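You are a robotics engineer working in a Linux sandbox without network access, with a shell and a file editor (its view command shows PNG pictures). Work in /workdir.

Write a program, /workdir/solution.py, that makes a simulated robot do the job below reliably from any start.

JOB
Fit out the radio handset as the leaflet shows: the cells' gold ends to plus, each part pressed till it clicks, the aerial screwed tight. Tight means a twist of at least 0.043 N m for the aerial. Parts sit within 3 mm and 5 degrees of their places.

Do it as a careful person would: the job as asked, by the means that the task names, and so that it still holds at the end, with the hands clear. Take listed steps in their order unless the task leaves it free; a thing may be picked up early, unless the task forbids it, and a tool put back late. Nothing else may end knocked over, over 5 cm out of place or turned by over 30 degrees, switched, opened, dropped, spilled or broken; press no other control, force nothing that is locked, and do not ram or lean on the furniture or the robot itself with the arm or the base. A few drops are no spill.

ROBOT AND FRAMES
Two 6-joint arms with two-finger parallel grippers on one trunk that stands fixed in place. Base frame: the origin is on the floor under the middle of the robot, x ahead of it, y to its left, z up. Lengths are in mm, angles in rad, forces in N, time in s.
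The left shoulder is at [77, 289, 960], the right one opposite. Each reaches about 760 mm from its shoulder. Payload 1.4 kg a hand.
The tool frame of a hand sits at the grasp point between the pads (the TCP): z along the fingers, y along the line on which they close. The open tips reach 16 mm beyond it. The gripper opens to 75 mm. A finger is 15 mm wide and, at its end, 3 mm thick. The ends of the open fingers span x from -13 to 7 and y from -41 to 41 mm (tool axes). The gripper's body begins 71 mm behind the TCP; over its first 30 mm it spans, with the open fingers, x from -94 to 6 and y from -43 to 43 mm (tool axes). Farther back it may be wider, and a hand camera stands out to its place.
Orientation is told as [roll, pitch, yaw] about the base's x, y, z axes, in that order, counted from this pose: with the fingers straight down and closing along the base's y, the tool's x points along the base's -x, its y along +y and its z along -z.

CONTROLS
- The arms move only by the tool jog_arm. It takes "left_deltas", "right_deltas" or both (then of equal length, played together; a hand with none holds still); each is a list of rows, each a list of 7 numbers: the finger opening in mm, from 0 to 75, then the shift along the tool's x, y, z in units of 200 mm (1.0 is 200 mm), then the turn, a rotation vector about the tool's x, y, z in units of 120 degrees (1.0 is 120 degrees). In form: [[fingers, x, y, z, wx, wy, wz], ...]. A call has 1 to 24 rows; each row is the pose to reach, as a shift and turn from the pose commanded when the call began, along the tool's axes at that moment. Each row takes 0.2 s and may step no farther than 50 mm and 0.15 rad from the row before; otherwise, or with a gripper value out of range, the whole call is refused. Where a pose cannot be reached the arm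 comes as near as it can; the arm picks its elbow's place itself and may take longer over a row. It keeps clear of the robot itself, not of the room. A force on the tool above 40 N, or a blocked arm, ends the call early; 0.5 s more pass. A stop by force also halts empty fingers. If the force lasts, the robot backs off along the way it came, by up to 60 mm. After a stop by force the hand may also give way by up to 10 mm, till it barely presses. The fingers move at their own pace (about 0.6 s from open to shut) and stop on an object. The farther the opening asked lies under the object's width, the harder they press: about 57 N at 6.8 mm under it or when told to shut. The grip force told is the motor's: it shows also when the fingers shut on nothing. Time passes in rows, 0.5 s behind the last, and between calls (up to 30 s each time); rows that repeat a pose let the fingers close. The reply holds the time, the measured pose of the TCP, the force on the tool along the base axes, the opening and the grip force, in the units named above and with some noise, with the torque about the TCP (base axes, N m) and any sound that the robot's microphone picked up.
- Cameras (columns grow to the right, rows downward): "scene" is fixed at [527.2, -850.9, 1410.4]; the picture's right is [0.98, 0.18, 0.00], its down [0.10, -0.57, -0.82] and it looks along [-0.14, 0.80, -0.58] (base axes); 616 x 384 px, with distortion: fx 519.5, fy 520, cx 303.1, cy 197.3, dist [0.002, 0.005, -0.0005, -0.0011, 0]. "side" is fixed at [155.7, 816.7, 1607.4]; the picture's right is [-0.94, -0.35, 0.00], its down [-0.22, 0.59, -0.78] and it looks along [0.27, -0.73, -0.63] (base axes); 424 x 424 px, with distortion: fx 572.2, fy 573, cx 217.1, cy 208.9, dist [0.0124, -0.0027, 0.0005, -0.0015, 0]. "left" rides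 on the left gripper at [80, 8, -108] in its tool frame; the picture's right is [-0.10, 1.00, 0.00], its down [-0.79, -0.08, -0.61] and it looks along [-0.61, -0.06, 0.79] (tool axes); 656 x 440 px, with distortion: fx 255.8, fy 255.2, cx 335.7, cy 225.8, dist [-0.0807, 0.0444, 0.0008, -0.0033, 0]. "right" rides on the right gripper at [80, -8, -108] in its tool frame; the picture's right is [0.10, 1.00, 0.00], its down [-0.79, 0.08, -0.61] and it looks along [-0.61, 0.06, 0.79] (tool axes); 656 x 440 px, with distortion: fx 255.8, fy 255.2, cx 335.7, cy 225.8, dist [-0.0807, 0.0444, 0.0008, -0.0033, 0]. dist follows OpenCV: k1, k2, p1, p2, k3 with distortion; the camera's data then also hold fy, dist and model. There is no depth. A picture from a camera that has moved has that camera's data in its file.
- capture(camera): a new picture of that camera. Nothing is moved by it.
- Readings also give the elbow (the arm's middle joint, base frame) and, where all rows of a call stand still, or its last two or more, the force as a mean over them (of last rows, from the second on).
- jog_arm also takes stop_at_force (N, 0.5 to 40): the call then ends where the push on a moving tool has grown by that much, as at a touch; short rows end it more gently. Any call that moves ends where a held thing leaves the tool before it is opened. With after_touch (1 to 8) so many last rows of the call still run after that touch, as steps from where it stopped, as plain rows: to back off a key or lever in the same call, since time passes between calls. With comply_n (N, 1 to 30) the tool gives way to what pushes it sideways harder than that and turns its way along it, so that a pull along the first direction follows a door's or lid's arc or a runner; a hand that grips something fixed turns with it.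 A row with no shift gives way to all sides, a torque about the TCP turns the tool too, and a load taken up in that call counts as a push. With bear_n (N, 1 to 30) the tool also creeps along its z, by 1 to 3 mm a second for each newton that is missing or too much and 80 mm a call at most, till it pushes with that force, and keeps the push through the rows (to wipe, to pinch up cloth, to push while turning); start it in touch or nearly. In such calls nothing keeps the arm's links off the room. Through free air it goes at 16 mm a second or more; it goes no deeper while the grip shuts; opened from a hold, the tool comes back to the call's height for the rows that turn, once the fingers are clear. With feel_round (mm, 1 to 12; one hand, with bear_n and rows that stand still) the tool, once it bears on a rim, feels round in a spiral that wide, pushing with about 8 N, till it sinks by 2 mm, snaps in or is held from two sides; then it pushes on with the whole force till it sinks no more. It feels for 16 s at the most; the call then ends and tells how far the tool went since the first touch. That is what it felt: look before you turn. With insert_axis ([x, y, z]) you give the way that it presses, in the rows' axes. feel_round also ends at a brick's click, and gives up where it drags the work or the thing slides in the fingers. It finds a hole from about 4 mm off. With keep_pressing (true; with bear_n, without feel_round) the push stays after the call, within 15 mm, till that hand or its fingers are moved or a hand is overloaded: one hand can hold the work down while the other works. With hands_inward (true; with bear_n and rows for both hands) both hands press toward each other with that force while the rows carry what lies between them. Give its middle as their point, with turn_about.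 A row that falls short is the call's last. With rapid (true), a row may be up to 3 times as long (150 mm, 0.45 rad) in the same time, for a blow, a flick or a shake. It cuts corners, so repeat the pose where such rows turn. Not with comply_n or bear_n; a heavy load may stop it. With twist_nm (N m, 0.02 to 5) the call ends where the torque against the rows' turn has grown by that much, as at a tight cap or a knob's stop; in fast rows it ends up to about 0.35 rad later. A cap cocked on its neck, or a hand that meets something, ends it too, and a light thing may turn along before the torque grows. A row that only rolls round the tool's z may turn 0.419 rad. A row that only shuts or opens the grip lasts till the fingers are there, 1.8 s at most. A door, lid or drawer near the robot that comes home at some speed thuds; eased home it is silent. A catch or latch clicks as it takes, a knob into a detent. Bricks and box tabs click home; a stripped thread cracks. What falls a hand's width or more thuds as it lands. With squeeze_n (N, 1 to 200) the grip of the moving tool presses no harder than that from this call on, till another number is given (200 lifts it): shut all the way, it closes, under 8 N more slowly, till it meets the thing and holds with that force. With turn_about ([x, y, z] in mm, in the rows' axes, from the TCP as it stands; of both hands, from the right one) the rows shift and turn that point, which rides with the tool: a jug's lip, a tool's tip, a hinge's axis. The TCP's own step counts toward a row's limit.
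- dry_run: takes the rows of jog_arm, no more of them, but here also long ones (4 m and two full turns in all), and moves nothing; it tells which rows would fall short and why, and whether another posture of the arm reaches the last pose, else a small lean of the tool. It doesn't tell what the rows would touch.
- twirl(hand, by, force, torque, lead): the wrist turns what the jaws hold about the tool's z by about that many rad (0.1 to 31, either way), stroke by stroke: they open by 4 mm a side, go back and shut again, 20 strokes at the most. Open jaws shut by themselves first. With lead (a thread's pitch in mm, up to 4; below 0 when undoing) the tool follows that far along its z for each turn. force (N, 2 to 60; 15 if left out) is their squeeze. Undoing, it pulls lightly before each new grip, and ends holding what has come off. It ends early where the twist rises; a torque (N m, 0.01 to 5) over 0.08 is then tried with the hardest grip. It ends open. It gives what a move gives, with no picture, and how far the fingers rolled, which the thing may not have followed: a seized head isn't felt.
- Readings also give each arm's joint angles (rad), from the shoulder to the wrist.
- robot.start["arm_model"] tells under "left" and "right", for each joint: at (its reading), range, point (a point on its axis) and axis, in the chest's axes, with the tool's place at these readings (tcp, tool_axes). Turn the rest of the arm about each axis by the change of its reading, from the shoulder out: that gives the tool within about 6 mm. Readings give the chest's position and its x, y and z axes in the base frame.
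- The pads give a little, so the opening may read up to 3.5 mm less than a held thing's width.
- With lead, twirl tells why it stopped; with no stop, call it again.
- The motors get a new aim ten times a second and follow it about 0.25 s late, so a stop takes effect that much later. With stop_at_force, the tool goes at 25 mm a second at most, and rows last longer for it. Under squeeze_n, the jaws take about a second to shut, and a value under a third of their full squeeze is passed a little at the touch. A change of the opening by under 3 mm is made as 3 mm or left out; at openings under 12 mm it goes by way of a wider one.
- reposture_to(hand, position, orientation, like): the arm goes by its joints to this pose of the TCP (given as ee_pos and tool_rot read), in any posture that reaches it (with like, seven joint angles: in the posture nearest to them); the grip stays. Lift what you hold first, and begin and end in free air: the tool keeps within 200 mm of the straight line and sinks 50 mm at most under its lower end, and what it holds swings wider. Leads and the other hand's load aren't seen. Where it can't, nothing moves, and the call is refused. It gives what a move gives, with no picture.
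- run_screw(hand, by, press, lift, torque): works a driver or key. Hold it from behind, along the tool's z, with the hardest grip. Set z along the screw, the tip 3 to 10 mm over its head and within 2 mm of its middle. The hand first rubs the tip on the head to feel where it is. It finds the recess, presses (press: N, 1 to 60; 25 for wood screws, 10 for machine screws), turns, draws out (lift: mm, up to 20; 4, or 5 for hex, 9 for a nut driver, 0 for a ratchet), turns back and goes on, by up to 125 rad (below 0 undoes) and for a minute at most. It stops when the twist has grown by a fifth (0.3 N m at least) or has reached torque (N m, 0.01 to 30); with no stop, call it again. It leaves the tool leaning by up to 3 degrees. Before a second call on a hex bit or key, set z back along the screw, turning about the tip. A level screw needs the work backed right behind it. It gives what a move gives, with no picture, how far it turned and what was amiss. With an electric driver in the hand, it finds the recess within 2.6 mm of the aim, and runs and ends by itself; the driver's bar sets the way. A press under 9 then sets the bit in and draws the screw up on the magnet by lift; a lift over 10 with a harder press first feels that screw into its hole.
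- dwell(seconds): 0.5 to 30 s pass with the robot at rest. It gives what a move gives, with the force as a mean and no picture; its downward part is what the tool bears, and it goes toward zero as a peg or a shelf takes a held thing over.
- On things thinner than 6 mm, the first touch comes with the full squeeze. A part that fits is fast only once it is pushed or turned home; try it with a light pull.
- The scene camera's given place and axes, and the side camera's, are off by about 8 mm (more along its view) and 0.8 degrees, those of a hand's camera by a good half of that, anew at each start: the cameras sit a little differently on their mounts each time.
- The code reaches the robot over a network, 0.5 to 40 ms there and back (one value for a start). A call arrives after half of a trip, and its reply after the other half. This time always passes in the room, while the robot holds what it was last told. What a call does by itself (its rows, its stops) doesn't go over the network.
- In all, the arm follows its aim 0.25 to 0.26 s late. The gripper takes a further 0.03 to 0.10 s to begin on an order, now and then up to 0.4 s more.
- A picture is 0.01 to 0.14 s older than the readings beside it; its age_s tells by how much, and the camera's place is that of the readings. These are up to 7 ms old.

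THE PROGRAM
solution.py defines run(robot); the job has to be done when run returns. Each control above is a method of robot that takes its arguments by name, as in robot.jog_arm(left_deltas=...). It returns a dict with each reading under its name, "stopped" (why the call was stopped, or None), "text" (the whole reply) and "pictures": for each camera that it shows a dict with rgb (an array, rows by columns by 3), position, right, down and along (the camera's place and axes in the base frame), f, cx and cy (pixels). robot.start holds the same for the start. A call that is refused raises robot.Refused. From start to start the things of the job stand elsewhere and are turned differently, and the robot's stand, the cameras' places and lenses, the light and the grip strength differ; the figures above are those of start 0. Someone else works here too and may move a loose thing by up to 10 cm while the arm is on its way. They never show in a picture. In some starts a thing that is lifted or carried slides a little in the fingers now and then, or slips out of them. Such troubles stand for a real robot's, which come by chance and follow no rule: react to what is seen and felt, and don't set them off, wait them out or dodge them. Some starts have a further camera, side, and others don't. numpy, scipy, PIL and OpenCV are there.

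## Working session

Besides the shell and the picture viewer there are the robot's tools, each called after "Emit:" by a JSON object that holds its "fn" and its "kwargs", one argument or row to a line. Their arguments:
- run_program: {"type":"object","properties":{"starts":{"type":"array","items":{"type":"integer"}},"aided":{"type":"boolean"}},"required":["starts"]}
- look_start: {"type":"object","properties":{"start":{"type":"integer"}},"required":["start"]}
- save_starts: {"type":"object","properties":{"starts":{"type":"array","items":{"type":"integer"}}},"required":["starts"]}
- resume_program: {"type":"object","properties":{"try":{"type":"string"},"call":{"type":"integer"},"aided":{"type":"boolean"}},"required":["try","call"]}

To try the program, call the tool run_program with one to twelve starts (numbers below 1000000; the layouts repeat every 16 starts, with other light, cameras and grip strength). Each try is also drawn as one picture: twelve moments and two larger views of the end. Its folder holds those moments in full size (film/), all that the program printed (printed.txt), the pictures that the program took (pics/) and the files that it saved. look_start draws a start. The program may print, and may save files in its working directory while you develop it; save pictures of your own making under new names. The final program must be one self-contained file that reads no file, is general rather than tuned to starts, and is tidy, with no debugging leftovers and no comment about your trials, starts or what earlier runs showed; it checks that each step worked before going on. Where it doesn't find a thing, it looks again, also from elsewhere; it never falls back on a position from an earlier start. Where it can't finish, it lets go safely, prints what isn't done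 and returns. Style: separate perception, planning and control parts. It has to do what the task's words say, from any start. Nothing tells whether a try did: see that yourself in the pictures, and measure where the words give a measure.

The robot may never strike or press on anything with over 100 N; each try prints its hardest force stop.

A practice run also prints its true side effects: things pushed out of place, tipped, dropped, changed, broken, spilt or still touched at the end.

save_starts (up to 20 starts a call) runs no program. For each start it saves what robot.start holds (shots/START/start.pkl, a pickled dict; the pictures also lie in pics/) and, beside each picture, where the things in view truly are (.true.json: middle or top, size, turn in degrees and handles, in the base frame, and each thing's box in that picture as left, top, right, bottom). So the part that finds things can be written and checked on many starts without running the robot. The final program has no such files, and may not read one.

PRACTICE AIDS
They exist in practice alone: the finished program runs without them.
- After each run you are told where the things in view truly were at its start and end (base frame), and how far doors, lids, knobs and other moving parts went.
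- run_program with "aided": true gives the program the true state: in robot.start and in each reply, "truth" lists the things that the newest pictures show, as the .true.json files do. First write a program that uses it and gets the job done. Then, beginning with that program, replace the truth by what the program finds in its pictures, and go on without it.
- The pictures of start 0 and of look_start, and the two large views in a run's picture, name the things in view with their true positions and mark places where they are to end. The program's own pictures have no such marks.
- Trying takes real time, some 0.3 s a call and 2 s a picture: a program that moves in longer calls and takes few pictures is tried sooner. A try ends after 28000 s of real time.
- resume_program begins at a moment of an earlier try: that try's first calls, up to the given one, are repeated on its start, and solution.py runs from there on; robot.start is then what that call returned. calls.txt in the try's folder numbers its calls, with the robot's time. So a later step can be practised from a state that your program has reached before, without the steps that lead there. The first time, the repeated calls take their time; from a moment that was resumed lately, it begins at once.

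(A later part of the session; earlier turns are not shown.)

```bash
cd /workdir && cat src/40_arm.py src/45_bench.py
```

```text
# ======================================================================================
# Control: one arm
# ======================================================================================

FRICTION = np.array([9.0, 28.0, 18.0, 16.0, 15.0, 13.0]) / 1000    # how far a moving joint trails its aim
STIFFNESS = np.array([80.0, 80.0, 80.0, 10.0, 10.0, 10.0]) * 1000  # N mm per rad
ELBOW_SAG = 0.009                                                  # how far the forearm's weight pulls it past its aim
RUN_UP = np.array([14.0, 25.0, 22.0, 25.0, 28.0, 25.0]) / 1000     # joint travel that makes a stroke repeatable


class Trouble(Exception):
    """A step did not go as it should."""


class Lost(Trouble):
    """A thing is not where it should be."""


class Arm:
    """An arm with its gripper and camera. It is aimed joint by joint, ahead of its friction."""

    def __init__(self, robot, side):
        self.robot, self.side, self.opening = robot, side, WIDE_OPEN
        self.clicks, self.whites, self.stroke_bias = 0, [], np.zeros((2, 6))
        self._read(robot.start)
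        self.aim, self.drive, self.aim_known = self.motors, np.zeros(6), False
        picture = robot.start["pictures"].get(side) or robot.capture(camera=side)["pictures"][side]
        self.model = ArmModel(side, inverse(forward(side, self.motors)) @ View(picture).pose)

    def _read(self, reply):
        side, self.reply = self.side, reply
        rotation = Rotation.from_euler("xyz", reply[side + "_tool_rot"]).as_matrix() @ FINGERS_DOWN
        self.motors = read_motors(side, pose(rotation, reply[side + "_ee_pos"]),
                                  np.delete(reply[side + "_joint angles"], 2))
        self.width = reply[side + "_width"]
        self.force = np.array(reply.get(side + "_mean force", reply[side + "_force"]), float)
        self.clicks += any(word in str(reply.get("heard", "")) for word in ("snap", "click"))

    @property
    def joints(self):
        return self.model.joints(self.motors, self.drive)

    @property
    def tool(self):
        return self.model.tool(self.joints)

    def reach(self, T):
        """Joint angles for a true tool pose."""
        q = self.model.solve(T)
        if np.min(self.model.room(q)) < 0.01:
            raise Trouble("a pose is out of reach")
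        return q

    def look(self):
        picture = self.robot.capture(camera=self.side)["pictures"][self.side]
        self.whites.append(white_of(picture))
        view = View(picture, np.median(self.whites, 0))
        view.pose, view.hidden = self.tool @ self.model.mount, hand_mask(view, self.model.mount, self.width)
        return view

    def regain_aim(self):
        """After a stop the robot's aim is no longer known: sets it anew where the tool is."""
        T = forward(self.side, self.motors)
        angles = Rotation.from_matrix(T[:3, :3] @ FINGERS_DOWN).as_euler("xyz")
        self.aim = self.motors
        try:
            self._read(self.robot.reposture_to(hand=self.side, position=T[:3, 3].tolist(), orientation=angles.tolist(),
                                               like=np.insert(self.motors, 2, 0.0).tolist()))
            self.aim_known = True
        except self.robot.Refused:
            self.aim_known = False

    def play(self, aims, opening=None, watch=None, **options):
        """Sends motor aims as rows, with further rows between those that lie far apart. With a watch it goes in
        short bits, and calls that after each."""
        self.opening = self.opening if opening is None else float(np.clip(opening, 0, WIDE_OPEN))
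        way = [self.aim]
        for aim in aims:
            step = jacobian(self.side, (aim + way[-1]) / 2) @ (aim - way[-1])
            count = int(max(np.linalg.norm(step[:3]) / 38, np.linalg.norm(step[3:]) / 0.12)) + 1
            way += list(np.linspace(way[-1], aim, count + 1)[1:])
        bit = 2 if watch else 24
        for first in range(1, len(way), bit):
            part, before = np.array(way[first:first + bit]), self.motors
            deltas = untwist(inverse(forward(self.side, self.aim)) @ forward(self.side, part))
            rows = np.insert(deltas / np.repeat([200, np.radians(120)], 3), 0, self.opening, axis=1)
            try:
                self._read(self.robot.jog_arm(**{self.side + "_deltas": rows.tolist()}, **options))
            except self.robot.Refused as refusal:
                raise Trouble("the %s arm refused a move: %s" % (self.side, refusal))
            self.aim = part[-1]
            moved = np.abs(self.motors - before) > 0.004
            self.drive = np.where(moved | (len(part) > 5), np.tanh((self.aim - self.motors) / 0.003), self.drive)
            if self.reply["stopped"] or any("out of reach" in key for key in self.reply):
                #D log("   STOP", np.round(part * 1000).astype(int).tolist(), self.motors * 1000, {k: v for k, v in self.reply.items() if "reach" in k})
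                self.aim, self.aim_known = self.motors, False
                raise Trouble("the %s arm stopped: %s" % (self.side, self.reply["stopped"] or "out of reach"))
            if watch:
                watch()

    def follow(self, path, opening=None, step=45.0, watch=None):
        """Moves through joint angles, at most step mm a row and slower toward the end."""
        if not self.aim_known:
            self.regain_aim()
        path = np.vstack([self.joints, path])
        run = np.append(0, np.cumsum(np.linalg.norm(np.diff(path, axis=0) * LEVERS, axis=1) + 1e-6))
        share = np.linspace(0, 1, int(1.4 * run[-1] / step) + 4)
        at = run[-1] * (1 - (1 - share) ** 1.4)
        way = np.stack([np.interp(at, run, column) for column in path.T], -1)
        drive = np.tanh(np.diff(way, axis=0) / np.diff(at)[:, None] * run[-1] / 0.004)
        aims = self.model.motors(way[1:], drive) + 0.85 * FRICTION * drive
        self.play([*aims, aims[-1]], opening, watch)

    def glide(self, T, opening=None, step=15.0):
        """Moves the tool along a straight line."""
        self.follow(self.reach(blend(self.tool, T, np.linspace(0, 1, 9)[1:])), opening, step)

    def grip(self, opening, **options):
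        self.play([self.aim] * 3, opening, **options)

    def slopes(self, q, point):
        """Shift of a point of the tool, and the tool's turn, for each joint."""
        slopes = jacobian(self.side, q)
        slopes[:3] += np.cross(slopes[3:].T, forward(self.side, q)[:3, :3] @ point).T
        return np.vstack([self.model.base[:3, :3] @ slopes[:3], self.model.base[:3, :3] @ slopes[3:]])

    def rest(self):
        """Aims that leave every joint where it is, held by its friction."""
        return self.motors + np.where(np.arange(6) == 2, -ELBOW_SAG, 0.3 * FRICTION * self.drive)

    def stroke(self, q, run):
        """Backs the joints off by their runs and brings them to q; those without a run rest."""
        signs, drive = np.sign(run), self.drive
        target, slot = self.model.motors(q, signs), (np.int32(signs < 0), np.arange(6))
        back, start, end = (np.where(signs, aim, self.rest()) for aim in (
            target - run + FRICTION * np.tanh((target - run - self.motors) / 0.01), target - run + 0.3 * signs * FRICTION,
            target + 0.8 * signs * FRICTION - self.stroke_bias[slot]))
        self.play([(self.aim + back) / 2, back, back, *np.linspace(start, end, 5), end, end])
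        self.drive = np.where(signs, signs, drive)
        self.stroke_bias[slot] += 0.2 * np.abs(signs) * np.clip(self.motors - target, -0.01, 0.01)

    def run_from_above(self, q, point, height=16.0):
        """Runs for all joints that together bring a point of the tool straight down."""
        slopes, options = self.slopes(q, point)[:3], []
        for signs in block(*[(-1, 1)] * 6):
            steps = slopes * signs * RUN_UP
            more, lack = optimize.nnls(np.vstack([steps, np.eye(6)]), np.append(-height * Z - steps.sum(1), np.zeros(6)))
            options.append((lack + 0.3 * np.maximum(steps[2] * (1 + more), 0).sum(), signs * RUN_UP * (1 + more)))
        return min(options, key=lambda option: option[0])[1]

    def settle(self, T, point, tolerance, tries=4):
        """Brings a point of the tool down to where it lies at pose T, with all joints; returns the miss."""
        if not self.aim_known:
            self.regain_aim()
        q = self.reach(T)
        for attempt in range(tries):
            self.stroke(q, self.run_from_above(q, point))
            miss = np.linalg.norm(apply(self.tool, point) - apply(T, point))
            if miss < tolerance * (1 + 0.2 * attempt):
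                break
        return miss

    def landing(self, point, level):
        """Where a point of the tool meets a level if the shoulder alone lowers it."""
        place, way = apply(self.tool, point), self.slopes(self.joints, point)[:3, 1]
        return place + way * (level - place[2]) / way[2]

    def trim(self, point, goal, tolerance, tries=12):
        """Swings the wrist, or the elbow if the wrist would only do what the shoulder does, till the shoulder
        alone would lower a point of the tool onto the goal."""
        slopes = self.slopes(self.joints, point)[:3]
        effects = slopes[:2] - np.outer(slopes[:2, 1] / slopes[2, 1], slopes[2])
        used = [3 if np.linalg.norm(effects[:, 3]) > 0.9 * abs(slopes[2, 3]) else 2, 4]
        self.play([self.rest()] * 2)
        for attempt in range(tries):
            error = (goal - self.landing(point, goal[2]))[:2]
            #D log("        trim", error, "%.1f" % (apply(self.tool, point)[2] - goal[2]), used)
            if np.linalg.norm(error) < tolerance * (1 + 0.1 * attempt):
                break
            q, run, steps = self.joints, np.zeros(6), np.linalg.solve(effects[:, used], error)
            needed = np.abs(steps) * np.linalg.norm(effects[:, used], axis=0) > 0.6 * tolerance
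            q[used] += steps
            run[used] = needed * RUN_UP[used] * np.where(slopes[2, used] > 0, -1, 1)
            self.stroke(q, run)

    def lower(self, point, depth):
        """Lowers a point of the tool by the shoulder alone."""
        slope, drive, start = -self.slopes(self.joints, point)[2, 1], self.drive, self.rest()
        start[1] = self.motors[1] + 0.6 * FRICTION[1]
        goal, end = self.motors[1] + depth / slope, start + np.eye(6)[1] * (depth / slope + 0.2 * FRICTION[1])
        self.play([*np.linspace(start, end, 4), end])
        for _ in range(2):
            if (goal - self.motors[1]) * slope > 0.8:
                self.play([self.aim + np.eye(6)[1] * (goal - self.motors[1])] * 2)
        self.drive = np.where(np.arange(6) == 1, 1.0, drive)

    def push(self, point, force, ahead=0.0):
        """Bears down on a point of the tool, which may give way by so many mm before the force fades."""
        slopes = self.slopes(self.joints, point)
        way = np.linalg.lstsq(slopes, np.append(-ahead * Z, np.zeros(3)), rcond=None)[0]
        aim = self.motors + way - force * slopes[2] / STIFFNESS
        drive = self.drive
        self.play([*np.linspace(self.aim, aim, 4)[1:], aim])
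        self.drive = drive

    def relax(self):
        self.push(TIP_MIDDLE, 0.0)

    def wind(self, point, angle, press=0.0):
        """Turns the tool about the upright through one of its points while it bears down with a force.
        Returns the torque against the turn at its end."""
        angles = np.linspace(0, angle, int(abs(angle) / 0.08) + 3)
        q = self.reach(about(apply(self.tool, point), angles) @ self.tool)
        drive = np.tanh(np.diff(q, axis=0) / 0.001)
        load = press * np.array([self.slopes(joints, point)[2] for joints in q[1:]]) / STIFFNESS
        aims = self.model.motors(q[1:], drive) + 0.85 * FRICTION * drive - load
        self.play([*aims, aims[-1]])
        return -np.sign(angle) * self.reply[self.side + "_wrist_torque"][2]


# ======================================================================================
# Control: getting about, and keeping track of the table
# ======================================================================================

Shot = collections.namedtuple("Shot", "side motors drive view")


class Load:
    """A part between the fingers; held is its pose in the tool's frame."""

    def __init__(self, part, hold, held, width, trusted):
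        self.part, self.hold, self.held, self.width, self.trusted = part, hold, held, width, trusted
        self.anchor, self.downs = held, []

    @property
    def present_hold(self):
        return self.hold._replace(tool=inverse(self.held))


class Bench:
    """The two arms at the table, and what they know about it."""

    def __init__(self, robot):
        self.arms = {side: Arm(robot, side) for side in SIDES}
        self.arm, self.load, self.world, self.rng = self.arms["right"], None, None, np.random.default_rng(0)
        self.parked = set()

    @property
    def models(self):
        return {side: arm.model for side, arm in self.arms.items()}

    @property
    def clicks(self):
        return sum(arm.clicks for arm in self.arms.values())

    def use(self, side):
        """Makes an arm the working one, with the other out of its way."""
        if self.arm.side != side:
            self.park()
        self.arm = self.arms[side]
        self.parked.discard(side)
        return self.arm

    def park(self):
        if self.arm.side not in self.parked:
            self.travel(park_pose(self.arm.side))
            self.parked.add(self.arm.side)

    def travel(self, T, opening=None):
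        """Moves the working hand, with its load, round the things on the table to pose T."""
        arm, load, path = self.arm, self.load, [self.arm.reach(T)]
        if self.world:
            balls = hand_balls(max(arm.width, opening or 0.0))
            if load:
                balls = np.vstack([balls, part_balls(load.part.kind, load.held)])
            path = free_path(arm.model, arm.joints, path[0], balls, self.world, self.world.boxes(load and load.part))
        if path is None:
            raise Trouble("there is no free way for the %s hand" % arm.side)
        #D if self.world: log("      path", path_report(self, path, balls))
        # should the aerial slip, the fingers may catch its rod and trail it, which stops no move
        arm.follow(path, opening, **(dict(step=25.0, watch=self.feel_load) if load and load.part.kind is AERIAL else {}))

    def rise(self, height, opening=None):
        self.arm.glide(raised(self.arm.model, self.arm.tool, height), opening)

    def tool_for(self, place):
        """The tool's pose that brings the load to a place given in the handset's frame."""
        return self.world.handset @ place @ inverse(self.load.held)

    def past_load(self, view):
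        """The view without the load."""
        load = self.load
        return view.hide([apply(self.arm.tool @ load.held, solid) for solid in load.part.kind.solids]) if load else view

    def tour(self, side, postures):
        """Shots from these high postures of an arm."""
        arm, gate, shots = self.use(side), survey_poses(side)[1], []
        self.travel(gate, None if self.load else WIDE_OPEN)
        for q in postures:
            arm.follow([q])
            view = self.past_load(arm.look())
            shots.append(Shot(side, arm.motors, arm.drive, view))
        arm.follow([arm.reach(gate)])
        return shots

    def survey(self, stray=0.0):
        """Shots of the whole table, from poses that stray by so many mm from the usual ones."""
        shots = []
        for side in [self.arm.side] + [side for side in SIDES if side != self.arm.side and not self.load]:
            shots += self.tour(side, survey_postures(self.models[side], stray, self.rng))
        return shots

    def close_survey(self, handset):
        """Shots of the handset from all sides."""
        return [shot for side in sorted(SIDES, key=lambda side: side != self.arm.side)
                for shot in self.tour(side, calibration_postures(self.models[side], handset, 8, self.rng))]

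    def get_ready(self):
        """Learns where the hands truly are, and where the things lie."""
        for arm in self.arms.values():
            arm.follow([arm.reach(park_pose(arm.side))])
        for attempt in range(4):
            shots = self.survey(40.0 * attempt)
            if not (sightings := sight_handset(shots)):
                continue
            near = self.close_survey(calibrate(self.models, sightings, {})[1])
            shots, sightings = shots + near, sightings + sight_handset(near)
            fingers = {side: measure_mount([shot.view for shot in shots if shot.side == side], model.told_mount,
                                           WIDE_OPEN) for side, model in self.models.items()}
            models, handset, misfit = calibrate(self.models, sightings, fingers)
            #D print("calibrated", len(sightings), "misfit %.2f" % misfit, handset[:3, 3], np.degrees(heading_of(handset)), [bool(f) for f in fingers.values()])
            if misfit < 2.2 + attempt:
                break
        else:
            raise Trouble("the handset was not found")
        for side, arm in self.arms.items():
            arm.model = models[side]
        for side, motors, drive, view in shots:
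            view.pose = models[side].camera(motors, drive)
            view.hidden = hand_mask(view, models[side].mount, WIDE_OPEN)
        self.world = World(handset)
        self.world.take_stock([shot.view for shot in shots], self.rng)

    def look_round(self, attempt):
        """Finds the handset and the loose parts anew."""
        shots = self.survey(25.0 * min(attempt, 3))
        if attempt and not self.load:
            shots += self.close_survey(self.world.handset)
        sightings = sight_handset(shots)
        if sightings:
            self.world.handset = mean_handset(self.models, sightings, self.world.table)
        if not self.load:
            self.world.take_stock([shot.view for shot in shots], self.rng, 0.07 * min(attempt, 3))

    def see_handset(self, view, doubt):
        """Updates the handset's pose from a near view. Returns how far it had moved, None if it does not show."""
        world, view = self.world, self.past_load(view)
        others = world.others(self.load and self.load.part)
        view = view.hide([apply(T, solid) for kind, T in others for solid in kind.solids])
        camera = inverse(world.handset) @ view.pose
        found = track_handset(view, camera, max(doubt, 3.0))
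        if found is None:
            found, doubt = track_handset(view, camera, 14.0, 18) or find_handset(view), 100.0
        #D if found is None: print("    handset not seen"); snap("nohandset", view)
        if found is None:
            return None
        before, world.handset = world.handset, place_handset(view, *found, world.handset, world.table, doubt)
        #D log("    handset moved", deg(inverse(before) @ world.handset))
        return np.linalg.norm(apply(world.handset, RING_PLACES) - apply(before, RING_PLACES), axis=1).max()

    def see_part(self, part, doubt):
        """Updates a loose part's pose from a new view. Returns how far it had moved, None if it does not show."""
        view = self.world.isolate(self.arm.look(), part, part.pose)
        found = spot_part(view, part.kind, part.pose, doubt)
        #D snap("part", view, [(part.pose if found is None else found, part.kind.pieces)]); log("    part", None if found is None else deg(shift(*-part.pose[:3, 3]) @ found @ inverse(pose(part.pose[:3, :3]))))
        if found is None:
            return None
        before, part.pose = part.pose, found
        return np.linalg.norm((found - before)[:3, 3])

    def see_load(self, view):
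        """Updates how the load sits between the fingers; returns how far it had slid."""
        arm, load = self.arm, self.load
        self.feel_load()
        view = self.world.isolate(view, load.part, arm.tool @ load.held)
        before, load.downs = load.held, load.downs[-1:] + [-arm.tool[2, :3]]
        if found := spot_held_part(view, arm.model.mount, load.part.kind, load.anchor, load.downs):
            load.held, load.anchor = found[0], found[0] if found[1] else load.anchor
        #D snap("held", view, [(arm.tool @ load.held, load.part.kind.pieces)]); log("    held", found and found[1], (load.held - before)[:3, 3], np.degrees(untwist(load.held @ inverse(before))[3:]), "w %.1f" % arm.width)
        return np.linalg.norm((load.held - before)[:3, 3])

    def feel_load(self):
        """Checks by the fingers' opening that the load is still where it was gripped."""
        arm, load = self.arm, self.load
        if not load or arm.width > load.width - 3.0:
            return
        if arm.width < 2.0:
            self.load, load.part.pose = None, None
            raise Lost("the %s slipped out of the fingers" % load.part.name)
        load.width = arm.width
        self.rise(30)
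        view = self.world.isolate(arm.look(), load.part, arm.tool @ load.held)
        found = find_held_part(view, arm.model.mount, load.part.kind, load.held, -arm.tool[2, :3])
        #D snap("slid", view, [(arm.tool @ (load.held if found is None else found), load.part.kind.pieces)])
        if found is None:
            load.trusted, found = False, pose(position=-1.3 * load.part.kind.half.max() * arm.tool[2, :3]) @ load.held
        load.held = load.anchor = found
        load.hold = load.hold._replace(width=arm.width + 1)
        raise Trouble("the %s has slid through the fingers" % load.part.name)
```

```bash
cd /workdir && cat src/50_job.py; cat exp/log.py; cat tools/mk.sh tools/rs.sh tools/st.py
```

```text
# ======================================================================================
# Control: the steps of the job
# ======================================================================================

FULL_SQUEEZE, SEAT_TRIES, HOME_ATTEMPTS = 200, 14, 4
PRESSES, POKES = (10, 16, 22, 28), (8, 14, 20, 25, 30, 35)
# the aerial counts as tight once it has taken well over the 0.043 N m that are asked for
TIGHT_TWIST, SCREW_PRESS, DRY_STROKES, LEAST_TURNS, MOST_TURNS = 0.06, 4.0, 2, 3.4, 6.0


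def headroom(part):
    """How far the open fingers have to rise from a grip to be clear of the part."""
    return 90.0 if part.kind is AERIAL else 40.0


def foot_of(kind, T, held):
    """The point under the middle of a held part that has pose T, in the tool's frame."""
    return apply(held @ inverse(T), np.append(T[:2, 3], kind.foot(T)))


def hover(arm, T, point, height):
    """Brings the tool so far over pose T that the shoulder alone would lower a point of it into place."""
    way = arm.slopes(arm.reach(T), point)[:3, 1]
    return arm.settle(pose(position=height * way / way[2]) @ T, point, 1.5)


def grips_squarely(arm, hold):
    return -5.0 < arm.width - hold.width < 2.0


def let_go(bench, part, opening):
    bench.load = None
    bench.arm.grip(opening)
    bench.rise(headroom(part))


def see_from_about(bench, part, over):
    """Measures a loose part from the pose over it, or from beside that; returns whether it showed."""
    if bench.see_part(part, 5.0) is not None:
        return True
    arm, asides, seen = bench.arm, shift(z=10) @ over @ shift(y=np.array([35.0, -35.0])), False
    for aside in asides[pose_costs(arm.model, asides, arm.width, bench.world, bench.world.boxes()) < HOPELESS]:
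        if not seen:
            bench.travel(aside)
            seen = bench.see_part(part, 5.0) is not None
    bench.travel(over)
    return seen


def lifts_handset(bench):
    """Tries by a light pull whether the handset comes along with the load."""
    arm, start = bench.arm, bench.arm.tool
    shows = bench.see_handset(arm.look(), 6.0) is not None
    bench.rise(16)
    moved = bench.see_handset(arm.look(), 6.0)
    if lifted := shows and (moved is None or moved > 6):
        arm.glide(start, step=5.0)
        bench.see_handset(arm.look(), 12.0)
    return lifted


def take(bench, part, failed):
    """Grips a loose part and lifts it."""
    world = bench.world
    grip = Route(bench.models, world, part).grip(failed)
    if grip is None:
        raise Lost("the %s cannot be gripped where it lies" % part.name)
    failed.append(grip)
    arm, planned = bench.use(grip.side), inverse(part.pose) @ grip.tool
    opening = widest_opening(arm.model, grip, world, world.boxes(part))
    #D print("  take", part.name, grip.side, "cost %.1f lean %.0f skew %.1f opening %.0f" % (grip.cost, lean(grip.tool), grip.skew, opening), part.pose[:3, 3])
    over, on_handset = raised(arm.model, grip.tool, headroom(part)), world.on_handset(part.pose)
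    bench.travel(over, opening)
    if not (seen := see_from_about(bench, part, over)) and not on_handset:
        raise Lost("the %s is not where it was" % part.name)
    arm.glide(shift(z=14) @ part.pose @ planned)
    for _ in range(3):
        arm.settle(part.pose @ planned, TIP_MIDDLE, 1.5)
        bench.see_part(part, 1.5)
        if np.linalg.norm(apply(arm.tool, TIP_MIDDLE) - apply(part.pose @ planned, TIP_MIDDLE)) < 2.5:
            break
    arm.grip(0)
    #D log("    width %.1f of %.1f" % (arm.width, grip.hold.width), deg(inverse(part.pose @ planned) @ arm.tool))
    if not grips_squarely(arm, grip.hold):
        let_go(bench, part, opening)
        part.pose = None if on_handset else part.pose
        raise Trouble("the fingers did not close squarely on the %s" % part.name)
    failed.pop()
    if grip.skew:
        part.pose = about(apply(arm.tool, TIP_MIDDLE), grip.skew) @ part.pose
        return let_go(bench, part, opening)
    bench.load = Load(part, grip.hold, squared(inverse(arm.tool) @ part.pose, inverse(planned)), arm.width, seen)
    if on_handset and lifts_handset(bench):
        part.set_in()
        part.fitted = np.linalg.norm((part.pose - world.place_of(part))[:2, 3]) < 3
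        return let_go(bench, part, opening)
    bench.rise(35)
    bench.see_load(arm.look())


def deliver(bench, part):
    """Brings the load to its seat, or to a place from which it can be gripped better."""
    arm, load = bench.arm, bench.load
    choice = Route(bench.models, bench.world, part).destination(arm.side, load.present_hold, load.trusted)
    if choice is None:
        raise Trouble("there is no way to set the %s down" % part.name)
    seats, tool = choice
    #D print("  deliver", part.name, "seat" if seats else "relay", "lean %.0f" % lean(tool), tool[:3, 3])
    (put_down if not seats else lay_in if part.kind is CELL else insert)(bench, part, tool)


def put_down(bench, part, tool):
    arm, load = bench.arm, bench.load
    place = tool @ load.held
    bench.travel(raised(arm.model, tool, 25))
    bench.see_load(arm.look())
    foot = foot_of(part.kind, place, load.held)
    hover(arm, place @ inverse(load.held), foot, 2.0)
    arm.lower(foot, 4.0)
    part.pose = pose(place[:3, :3], np.append((arm.tool @ load.held)[:2, 3], place[2, 3]))
    let_go(bench, part, load.hold.width + 8)


def see_seat(bench, T):
    """Looks at the handset from over pose T, or else from farther back; returns how far the handset had moved."""
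    for lookout in lookouts(bench.arm.model, bench.world, T, bench.arm.width):
        bench.travel(lookout)
        view = bench.arm.look()
        if bench.load:
            bench.see_load(view)
        if (moved := bench.see_handset(view, 6.0)) is not None:
            return moved
    raise Lost("the handset is not where it was")


def line_up(bench, place):
    """Brings the load close over a place, given in the handset's frame, and looks at both from there.
    Returns the point under the load's middle."""
    arm, load = bench.arm, bench.load
    for _ in range(2):
        hover(arm, bench.tool_for(place), foot_of(load.part.kind, place, load.held), 6.0)
        view = arm.look()
        if bench.see_load(view) + (bench.see_handset(view, 1.5) or 0.0) < 2.0:
            break
    return foot_of(load.part.kind, place, load.held)


def lay_in(bench, part, tool):
    """Lays a cell in aslant and slides its low end against the bay's wall, so that the other end drops in."""
    arm, load = bench.arm, bench.load
    stop = inverse(bench.world.handset) @ tool @ load.held
    low_end = -np.sign(stop[2, 0])
    if see_seat(bench, shift(z=8) @ tool) > 12:
        return
    arm.glide(bench.tool_for(shift(-3.5 * low_end, 0, 26) @ stop))
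    foot = line_up(bench, shift(-3.5 * low_end, 0, 11) @ stop)
    arm.settle(bench.tool_for(shift(-3.5 * low_end, 0, 5) @ stop), foot, 1.5)
    #D show = lambda tag: log("   ", tag, deg(shift(*-stop[:3, 3]) @ inverse(bench.world.handset) @ arm.tool @ load.held @ inverse(pose(stop[:3, :3]))), arm.force, "w %.1f" % arm.width, arm.reply.get("heard", "")); show("in %d" % low_end)
    for height in (3.5, -2.0):
        arm.glide(bench.tool_for(shift(4.5 * low_end, 0, height) @ stop), step=3.0)
        #D show(height)
    bench.feel_load()
    part.set_in()
    let_go(bench, part, load.hold.width + 6)


def insert(bench, part, tool):
    """Sets the load into its seat and presses or turns it on as far as the hold allows."""
    arm, load, world, first_turn = bench.arm, bench.load, bench.world, 0.0
    if part.kind is AERIAL:
        tool, first_turn, _ = best_stroke(arm.model, world, part, tool)
    seat = pose((inverse(world.handset) @ tool @ load.held)[:3, :3], part.seat[:3, 3])
    if see_seat(bench, shift(z=part.travel) @ tool) > 12:
        return

    def offset():
        foot = foot_of(part.kind, seat, load.held)
        return apply(inverse(world.handset) @ arm.tool, foot) - apply(seat @ inverse(load.held), foot)

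    clicks, misses = arm.clicks, []
    sight = unit((seat - inverse(world.handset) @ tool @ arm.model.mount)[:3, 3] * (1, 1, 0))
    for _ in range(SEAT_TRIES):
        aim = next_aim(sight[:2], misses)
        mouth = shift(*aim, part.travel) @ seat
        arm.glide(bench.tool_for(shift(z=17) @ mouth))
        foot = line_up(bench, mouth)
        goal = apply(bench.tool_for(mouth), foot)
        arm.trim(foot, goal, 0.3)
        #D show = lambda tag: log("   ", tag, offset(), deg(inverse(world.handset) @ arm.tool @ load.held @ inverse(pose(seat[:3, :3])))[3:], arm.force, "w %.1f" % arm.width, arm.reply.get("heard", "")); show("trimmed")
        arm.lower(foot, apply(arm.tool, foot)[2] - goal[2] + 2.5)
        misses.append((aim, offset()[:2]))
        #D show("lowered")
        arm.glide(shift(z=-2 - offset()[2]) @ arm.tool, step=4.0)
        #D show("sunk"); print("    try", aim, "sight", sight[:2], "height %.1f" % offset()[2])
        bench.feel_load()
        if (offset()[2] < part.entered and np.linalg.norm(offset()[:2]) < 5.5) or arm.clicks > clicks:
            break
    else:
        load.trusted = False
        raise Trouble("the %s does not enter its seat" % part.name)
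    bench.load = None
    part.set_in()
    if part.kind is AERIAL:
        arm.wind(foot, -first_turn, SCREW_PRESS)
    else:
        for force in PRESSES:
            if arm.clicks == clicks:
                arm.push(foot, force, np.clip(offset()[2], 0, 5))
                #D show(force)
        part.fitted = arm.clicks > clicks
    arm.relax()
    let_go(bench, part, load.hold.width + 6)


def poke(bench, part):
    """Presses a seated part home with the fingertips: in its middle, and a long one then near each end."""
    world, opening = bench.world, 6.0 * (part.kind is CELL)
    along = (0.0, 17.0, -17.0)[(part.attempts - 1) % 3] * (part.kind.half[0] > 20)
    plan = plan_poke(bench.models, world, part, apply(part.seat, (along, 0, part.kind.half[2])), opening)
    if plan is None:
        raise Trouble("there is no way to press on the %s" % part.name)
    side, tool, point = plan
    arm = bench.use(side)
    #D print("  poke", part.name, side, along, "lean %.0f" % lean(tool))
    bench.travel(raised(arm.model, world.handset @ tool, 35), opening)
    if see_seat(bench, world.handset @ tool) > 12:
        return
    top, clicks = apply(world.handset @ tool, point), arm.clicks
    arm.glide(shift(z=part.entered + 14) @ world.handset @ tool)
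    hover(arm, world.handset @ tool, point, part.entered + 5)
    arm.trim(point, top, 0.5)
    arm.lower(point, apply(arm.tool, point)[2] - top[2])
    for force in POKES:
        if arm.clicks > clicks or apply(arm.tool, point)[2] < top[2] - 6:
            break
        arm.push(point, force, 2.0)
        #D log("   ", force, apply(inverse(world.handset) @ arm.tool, point) - apply(tool, point), arm.force, arm.reply.get("heard", ""))
    part.fitted = arm.clicks > clicks
    arm.relax()
    bench.rise(35)


def screw(bench, part):
    """Turns the seated aerial on, stroke by stroke, till the pads keep slipping on it. The first strokes are made
    with open fingers, to tell the joints' friction from the twist on the aerial."""
    world = bench.world
    plan = plan_stroke(bench.models, world, part)
    if plan is None:
        raise Trouble("there is no room to turn the aerial")
    side, tool, angle = plan
    # with about this squeeze the pads slip at 0.1 N m, which spares the thread
    arm, squeeze, torques, turns = bench.use(side), 25.0 + 3 * part.attempts, [], 0.0
    #D print("  screw", side, "angle %.0f lean %.0f" % (np.degrees(angle), lean(tool)))
    bench.travel(raised(arm.model, world.handset @ tool, headroom(part)), SCREW_OPENING)
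    if (bench.see_handset(arm.look(), 6.0) or 0.0) > 12:
        return
    arm.glide(shift(z=12) @ world.handset @ tool)
    while not part.fitted and turns < MOST_TURNS:
        bench.see_handset(arm.look(), 2.0)
        #D tell("aerial", "handset")
        axis, gripping = apply(world.handset @ part.seat, AERIAL_GRIP), len(torques) >= DRY_STROKES
        arm.settle(world.handset @ tool, TIP_MIDDLE, 1.5)
        if gripping:
            arm.grip(0, squeeze_n=squeeze)
            if not grips_squarely(arm, SCREW_HOLDS[0]):
                part.seated, part.pose = part.attempts < 2, None
                raise Lost("the aerial is not on its stud")
        #D start = arm.tool
        torques.append(arm.wind(apply(inverse(arm.tool), axis) * (1, 0, 1), -angle, SCREW_PRESS * gripping))
        #D log("    stroke", len(torques), "w %.1f" % arm.width, "turned %.1f" % np.degrees(untwist(arm.tool @ inverse(start))[5]), np.array(arm.reply[side + "_wrist_torque"]) * 1000, arm.force, "q", np.degrees(arm.motors[2:4]), "lag", np.round((arm.aim - arm.motors) * 1000).astype(int), "off", apply(inverse(arm.tool), axis), arm.reply.get("heard", ""))
        arm.relax()
        arm.grip(SCREW_OPENING)
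        turned, lifts = untwist(arm.tool @ inverse(world.handset @ tool))[5], np.linspace(0, 12, 9)
        arm.follow(arm.reach(about(axis, np.linspace(turned, 0, 9)) @ shift(z=lifts) @ world.handset @ tool))
        turns -= gripping * turned / (2 * np.pi)
        part.fitted = turns > LEAST_TURNS and min(torques[-3:]) - np.mean(torques[:DRY_STROKES]) > TIGHT_TWIST
    #D print("  torques", np.round(np.array(torques) * 1000).astype(int))
    arm.grip(SCREW_OPENING, squeeze_n=FULL_SQUEEZE)
    bench.rise(headroom(part))


def recover(bench, height=40.0):
    """Gets the working hand clear after a step that went wrong."""
    arm = bench.arm
    with contextlib.suppress(Trouble):
        bench.feel_load()
    for _ in range(3):
        with contextlib.suppress(Trouble):
            if not bench.load:
                arm.grip(arm.width + 8)
                arm.grip(arm.opening, squeeze_n=FULL_SQUEEZE)
            if bench.world and arm.tool[2, 3] < bench.world.table + 110:
                bench.rise(height)
            return


def fit(bench, part):
    """Works on a part till it is fitted; raises Trouble if that does not succeed."""
    failed, lost, searches, clicks = [], False, 0, bench.clicks
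    last = Trouble("the %s did not go home" % part.name)
    for _ in range(40):
        if part.fitted:
            #D print("FITTED", part.name, "clock", bench.arm.reply["clock"])
            return
        #D save_state(bench)
        try:
            if lost or not (bench.load or part.seated or part.pose is not None):
                #D print("  look round", searches)
                if searches > 6:
                    break
                bench.look_round(searches)
                lost, searches = False, searches + 1
            elif bench.load:
                deliver(bench, part)
            elif not part.seated:
                take(bench, part, failed)
            elif part.attempts < HOME_ATTEMPTS:
                part.attempts += 1
                (screw if part.kind is AERIAL else poke)(bench, part)
            elif part.kind is AERIAL:
                break
            else:
                part.seated, part.pose = False, shift(z=part.entered) @ bench.world.place_of(part)
                #D print("  TROUBLE: takes it out again")
        except Trouble as trouble:
            #D print("  TROUBLE", trouble, "clock", bench.arm.reply["clock"])
            last, lost = trouble, isinstance(trouble, Lost)
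            if bench.clicks > clicks and part.kind is not AERIAL:
                bench.load, part.seated, part.fitted = None, True, True
            recover(bench, headroom(part))
    raise last


def withdraw(bench):
    """Sets down what is still held and takes the working hand away."""
    for _ in range(3):
        try:
            if load := bench.load:
                cost, tool = Route(bench.models, bench.world, load.part).relay(bench.arm.side, load.present_hold)
                if cost < HOPELESS:
                    put_down(bench, load.part, tool)
            return bench.park()
        except Trouble:
            recover(bench)


def run(robot):
    bench = Bench(robot)
    try:
        bench.get_ready()
        for part in bench.world.parts:
            fit(bench, part)
    except Trouble as trouble:
        print("Stopped:", trouble)
    withdraw(bench)
    undone = [part.name for part in (bench.world.parts if bench.world else job_parts()) if not part.fitted]
    print("Not fitted: " + ", ".join(undone) if undone else "The handset is fitted out.")


import pickle,os,re,time,sys
np.set_printoptions(precision=1,suppress=True,linewidth=190,floatmode='fixed')
_LOG=open('log.txt','w')
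def log(*a):
    _LOG.write(' '.join(str(x) for x in a)+'\n'); _LOG.flush()
_print=print
def print(*a):
    log(*a)
    if not str(a[0]).startswith(' ') or 'TROUBLE' in str(a[0]) or 'look round' in str(a[0]):
        if not str(a[0]).startswith(('FITTED','calibrated')): _print(*a)
def u8(rgb): return (np.clip(rgb/1.25,0,1)**.8*255).astype(np.uint8)
NPIC=[0]
def snap(name,v,items=(),zoom=2):
    im=u8(v.rgb); im=np.where(v.hidden[...,None]>0,np.uint8(im*.8+np.array([30,0,30])),im); im=cv2.resize(im,None,fx=zoom,fy=zoom,interpolation=cv2.INTER_CUBIC)
    for T,pcs in items:
        for col,pl,px,o in outline(v,T,pcs):
            e=edge_offsets(v,col,px,o,3)
            for p,k in zip(px,e): cv2.circle(im,tuple(((p+.5)*zoom-.5).round().astype(int).tolist()),1,(0,255,0) if abs(k)<1.3 else (255,0,255) if k!=k else (255,255,0),-1)
    NPIC[0]+=1; cv2.imwrite('d%03d_%s.jpg'%(NPIC[0],name),im[...,::-1]); log('      [d%03d]'%NPIC[0])
    pickle.dump((dict(focal=v.focal,centre=v.centre,dist=v.dist,pose=v.pose,hidden=v.hidden,rgb=v.rgb.astype(np.float16)),[T for T,_ in items]),open('d%03d_%s.pkl'%(NPIC[0],name),'wb'))
def deg(T): v=untwist(T); return np.r_[v[:3],np.degrees(v[3:])]
def lean(T): return np.degrees(np.pi-tilt_of(T))*np.sign(-T[2,0]+1e-6)
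_get_ready=Bench.get_ready
def get_ready(self):
    _get_ready(self); w=self.world
    pickle.dump(dict(H=w.handset,models={s:(a.model.told_mount,a.model.errors,a.whites) for s,a in self.arms.items()},parts=[p.pose for p in w.parts],holder=w.holder,leaflet=w.leaflet and tuple(w.leaflet),clutter=[tuple(b) for b in w.clutter],ground=w.ground),open('world.pkl','wb'))
Bench.get_ready=get_ready
_TRUTH={}
_look=Arm.look
def look(self):
    cap=self.robot.capture
    class R:
        def __getattr__(s,k): return getattr(robot,k)
        def capture(s,**k):
            r=cap(**k); _TRUTH['t']=r.get('truth') or []; return r
    robot=self.robot; self.robot=R()
    try: return _look(self)
    finally: self.robot=robot
Arm.look=look
def tell(*names):
    t=_TRUTH.get('t',[]); t=t if isinstance(t,list) else t.get('things',[])
    s=[(x['name'][:8],x['centre'],x.get('yaw'),x.get('tilt')) for x in t if any(n in x['name'] for n in names)]
    if s: log('     T',*s)
import io
class _P(pickle.Pickler):
    def persistent_id(s,o):
        if isinstance(o,Kind): return ('k',o.name)
        if isinstance(o,type) and globals().get(o.__name__) is o and o.__module__==Kind.__module__: return ('c',o.__name__)
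        if isinstance(o,Counted): return ('r',0)
        if o is X or o is Y or o is Z: return ('a',int(o.argmax()))
class _U(pickle.Unpickler):
    robot=None
    def persistent_load(s,p):
        if p[0]=='k': return next(k for k in globals().values() if isinstance(k,Kind) and k.name==p[1])
        return globals()[p[1]] if p[0]=='c' else (X,Y,Z)[p[1]] if p[0]=='a' else s.robot
class Counted:
    n=0
    def __init__(s,r): s.r=r; s.start=r.start; s.Refused=r.Refused
    def __getattr__(s,k):
        f=getattr(s.r,k)
        def call(**a):
            Counted.n+=1; return f(**a)
        return call
def save_state(bench,tag=''):
    keep={s:a.reply for s,a in bench.arms.items()}
    for a in bench.arms.values(): a.reply={k:v for k,v in a.reply.items() if k not in('pictures','truth')}
    _P(open('s%04d.pkl'%Counted.n,'wb')).dump(bench); log('  @%d'%Counted.n,tag)
    for s,a in bench.arms.items(): a.reply=keep[s]
def load_state(f,robot=None):
    u=_U(open(f,'rb')); u.robot=robot; return u.load()
_run=run
def run(robot):
    if 'RESUME' not in globals(): return _run(Counted(robot))
    robot=Counted(robot); Counted.n=RESUME[1]
    b=load_state('/workdir/runs/%s/s%04d.pkl'%RESUME,robot)
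    if 'hook' in globals() and hook(b): return
    globals()['Bench']=lambda r:b; b.get_ready=lambda:None
    _save=save_state
    def save(bench,tag=''):
        del b.get_ready; k=globals()['Bench']; globals()['Bench']=type(b); _save(bench,tag); globals()['Bench']=k; b.get_ready=lambda:None
    globals()['save_state']=save
    _run(robot)
def path_report(b,path,balls):
    q=np.vstack([b.arm.joints,path]); q=np.vstack([np.linspace(a,c,12) for a,c in zip(q,q[1:])]); c,r=arm_balls(b.arm.model,q,balls)
    g=clearance(c,r,b.world.boxes(b.load and b.load.part)); return 'gaps %d %d %d | %d'%(g[0],g.min(),g[-1],g[12:24].min())
#!/bin/bash
# usage: mk.sh [dev [extra files...]]  -> solution.py
cd /workdir
if [ "$1" = dev ]; then shift; cat src/[0-9]*.py exp/log.py "$@" | sed 's/#D //' > solution.py
else cat src/[0-9]*.py | grep -v '#D ' > solution.py; fi
python3 -m py_compile solution.py && wc -l solution.py
#!/bin/bash
# rs.sh TRY CALL [extra] -> dev build that resumes
cd /workdir; echo "RESUME=('$1',$2)" > tmp/resume.py; shift; shift; tools/mk.sh dev tmp/resume.py "$@"
import glob,os,sys
os.chdir('/workdir/tmp')
exec(''.join(open(f).read() for f in sorted(glob.glob('/workdir/src/[0-9]*.py')))+open('/workdir/exp/log.py').read())
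print=_print
def state(run,n=None):
    d=sorted(glob.glob(f'/workdir/runs/{run}*'))[-1]
    return load_state(sorted(glob.glob(d+'/s0*.pkl'))[0] if n is None else d+'/s%04d.pkl'%n)
def sv(name,im): cv2.imwrite('/workdir/tmp/%s.png'%name,im[...,::-1])
```

```bash
cd /workdir && rm -rf tmp/src_v4 && cp -r src tmp/src_v4 && cat tools/ed.py tmp/ov.py tools/nh.py; grep -n "\.rgb\|\.grey\|\.hsv" src/*.py exp/log.py tools/*.py
```

```text
def sub(f,a,b,n=1):
    f='/workdir/src/'+f; s=open(f).read(); assert s.count(a)>=1,(f,a); open(f,'w').write(s.replace(a,b) if n==0 else s.replace(a,b,n))
def between(f,a,b,new):
    f='/workdir/src/'+f; s=open(f).read(); i=s.index(a); j=s.index(b,i+len(a)) if b else len(s); open(f,'w').write(s[:i]+new+s[j:])
exec(open('/workdir/tools/st.py').read())
def loadview(f):
    d,Ts=pickle.load(open(f,'rb')); v=View.__new__(View); v.focal,v.centre,v.dist,v.pose=d['focal'],d['centre'],d['dist'],d['pose']; v._paint(np.float32(d['rgb'])); v.hidden=d['hidden']; return v,Ts
def crop(v,c,r=45,z=5,items=()):
    c=np.int32(c); im=u8(v.rgb)[c[1]-r:c[1]+r,c[0]-r:c[0]+r]; im=cv2.resize(im,None,fx=z,fy=z,interpolation=cv2.INTER_CUBIC)
    for pts,col in items:
        for p in v.project(pts): cv2.circle(im,tuple(((p-c+r+.5)*z-.5).round().astype(int).tolist()),1,col,-1)
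    return im
exec(open('/workdir/tmp/ov.py').read())
def cases(run,kind='nohandset'):
    d='/workdir/runs/'+run; at=None
    for l in open(d+'/log.txt'):
        if l.startswith('  @'): at=int(l.split()[0][1:])
        m=re.match(r' +\[(d\d+)\]',l)
        if m and os.path.exists(f'{d}/{m[1]}_{kind}.pkl'): yield m[1],loadview(f'{d}/{m[1]}_{kind}.pkl'),state(run,at)
src/20_view.py:41:        self.rgb = np.float32(rgb)
src/20_view.py:42:        self.grey = self.rgb.mean(-1)
src/20_view.py:43:        self.hsv = np.moveaxis(cv2.cvtColor(cv2.GaussianBlur(self.rgb, (0, 0), 0.8), cv2.COLOR_RGB2HSV), -1, 0)
src/20_view.py:44:        self.hidden, self.lookalikes = np.zeros(self.grey.shape, np.uint8), {}
src/20_view.py:84:        size = np.array(self.grey.shape[::-1])
src/20_view.py:96:            h, s, v = self.hsv
src/20_view.py:106:            h, s, v = self.hsv
src/21_handset.py:70:        score, share = match_ink(view.sample(view.grey, grid), seen, pattern)
src/21_handset.py:88:        rgb = ndimage.gaussian_filter1d(view.sample(view.rgb, grid), 2.5, axis=1)
src/23_outline.py:60:        rgb = view.sample(view.rgb, pixels[:, None] + outward[:, None] * (offsets[:, None] + window)[..., None])
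src/24_hand.py:15:    mask = np.zeros(view.grey.shape, np.uint8)
src/25_calibration.py:75:    view = views[0].repainted(np.percentile([view.rgb for view in views], 70, axis=0))
src/27_room.py:18:        marks, looks = sift.detectAndCompute(np.uint8(np.clip(200 * view.grey, 0, 255)), ~view.hidden)
exp/log.py:16:    im=u8(v.rgb); im=np.where(v.hidden[...,None]>0,np.uint8(im*.8+np.array([30,0,30])),im); im=cv2.resize(im,None,fx=zoom,fy=zoom,interpolation=cv2.INTER_CUBIC)
exp/log.py:22:    pickle.dump((dict(focal=v.focal,centre=v.centre,dist=v.dist,pose=v.pose,hidden=v.hidden,rgb=v.rgb.astype(np.float16)),[T for T,_ in items]),open('d%03d_%s.pkl'%(NPIC[0],name),'wb'))
tools/ae.py:10:    M=np.array([[z,0,-(mid[0]-h)*z],[0,z,-(mid[1]-h)*z]]); im=cv2.warpAffine((np.clip(v.rgb/.9,0,1)**.55*255).astype(np.uint8),M,(500,500),flags=cv2.INTER_CUBIC)
tools/ba0.py:10:    c.g=cv2.cvtColor(c.rgb,cv2.COLOR_RGB2GRAY).astype(np.float32); c.R0,c.t0=c.R.copy(),c.t.copy(); cams.append(c)
tools/ba1.py:19:    f=c.rgb.astype(np.float32); ch=(f[...,0]-f[...,1]) if k==0 else (f[...,2]-f[...,0])
tools/bay.py:5:    M=np.array([[z,0,-(m[0]-h)*z],[0,z,-(m[1]-h)*z]]); im=cv2.warpAffine((np.clip(v.rgb/.6,0,1)**.8*255).astype(np.uint8),M,(420,420),flags=cv2.INTER_CUBIC)
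tools/bay2.py:13:        im=(np.clip(View.sample(v.rgb,v.project(g))/.6,0,1)**.7*255).astype(np.uint8)
tools/cal8.py:6:        v=mkview(dict(d['shots'][s][0][0],rgb=np.percentile([x.rgb for x in d['views'][s]],70,axis=0))); F[s]=measure_mount(v,models[s].told_mount,75.)
tools/cam.py:5:        s.rgb=d['rgb']; s.t=np.array(d['position'],float); R=np.array([d['right'],d['down'],d['along']],float).T
tools/cam.py:21:        return cv2.remap(s.rgb if img is None else img,uv[...,0],uv[...,1],cv2.INTER_CUBIC)
tools/col0.py:12:                tiles[t['name']].append(cv2.resize(v.rgb[cy-h:cy+h,cx-h:cx+h],(64,64),interpolation=cv2.INTER_CUBIC))
tools/col0.py:19:    s=start(i); v=View(s['pictures']['right' if i%2==0 else 'left']); ims.append(cv2.resize(np.clip(v.rgb*200,0,255).astype(np.uint8),None,fx=.62,fy=.62,interpolation=cv2.INTER_AREA))
tools/col1.py:11:                l,tp,r,b=t['box']; H,Sa,V=v.hsv[:,max(tp,0):b+1,max(l,0):r+1]
tools/dims.py:12:    M=np.array([[z,0,-(m[0]-h)*z],[0,z,-(m[1]-h)*z]]); im=cv2.warpAffine((np.clip(v.rgb/1.2,0,1)**.7*255).astype(np.uint8),M,(200,200),flags=cv2.INTER_CUBIC)
tools/dims.py:24:        v=d['v']; v.pose=d['C']; v.hidden=np.zeros(v.grey.shape,np.uint8); v.hidden[185:,130:560]=255
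tools/parts0.py:10:M=[np.clip(v.rgb*200,0,255).astype(np.uint8) for v in V if v.rgb.shape[1]==656]
tools/parts0.py:15:a=f(V[7].rgb[0:220,330:430],4); b=f(V[9].rgb[140:360,530:650],4); c=f(V[10].rgb[110:220,535:655],4); d=f(V[9].rgb[100:210,310:430],4)
tools/plus.py:6:    ims.append(x.sample(u8(x.rgb),x.project(P)))
tools/sec.py:9:    im=cv2.remap(c.rgb,uv[...,0],uv[...,1],cv2.INTER_CUBIC); im=np.clip((im/150.)**gam*255,0,255).astype(np.uint8).copy()
tools/sec2.py:8:    im=np.median([cv2.remap(v.rgb,v.project(Q).astype(np.float32),None,cv2.INTER_CUBIC) for v in views],0)
tools/sv0.py:3:    v=View.__new__(View); v.__dict__.update(d); v._paint(v.rgb)
tools/sv0.py:16:    M=np.array([[z,0,-(m[0]-h)*z],[0,z,-(m[1]-h)*z]]); im=cv2.warpAffine(u8(v.rgb),M,(size,size),flags=cv2.INTER_CUBIC)
tools/tips0.py:6:    S=np.array([View(c['pictures'][s]).grey for sd,c,r,T in log if sd==s])
tools/tips1.py:29:    v.pose=m@twist(x[k]); im=cv2.resize((np.clip(v.rgb[170:260,220:450]/1.2,0,1)**.7*255).astype(np.uint8),None,fx=3.5,fy=3.5,interpolation=cv2.INTER_CUBIC)
tools/v2.py:7:        if np.isfinite(showing(v,'black',P)).all(): c.append((np.linalg.norm(v.pose[:3,3]-P.mean(0))/cv2.Laplacian(cv2.GaussianBlur(v.grey,(0,0),.7),cv2.CV_32F).std()**.3,i,v,P))
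tools/v2.py:11:    M=np.array([[z,0,-(m[0]-h)*z],[0,z,-(m[1]-h)*z]]); ims.append(cv2.warpAffine(u8(v.rgb*2),M,(500,500),flags=cv2.INTER_CUBIC))
```

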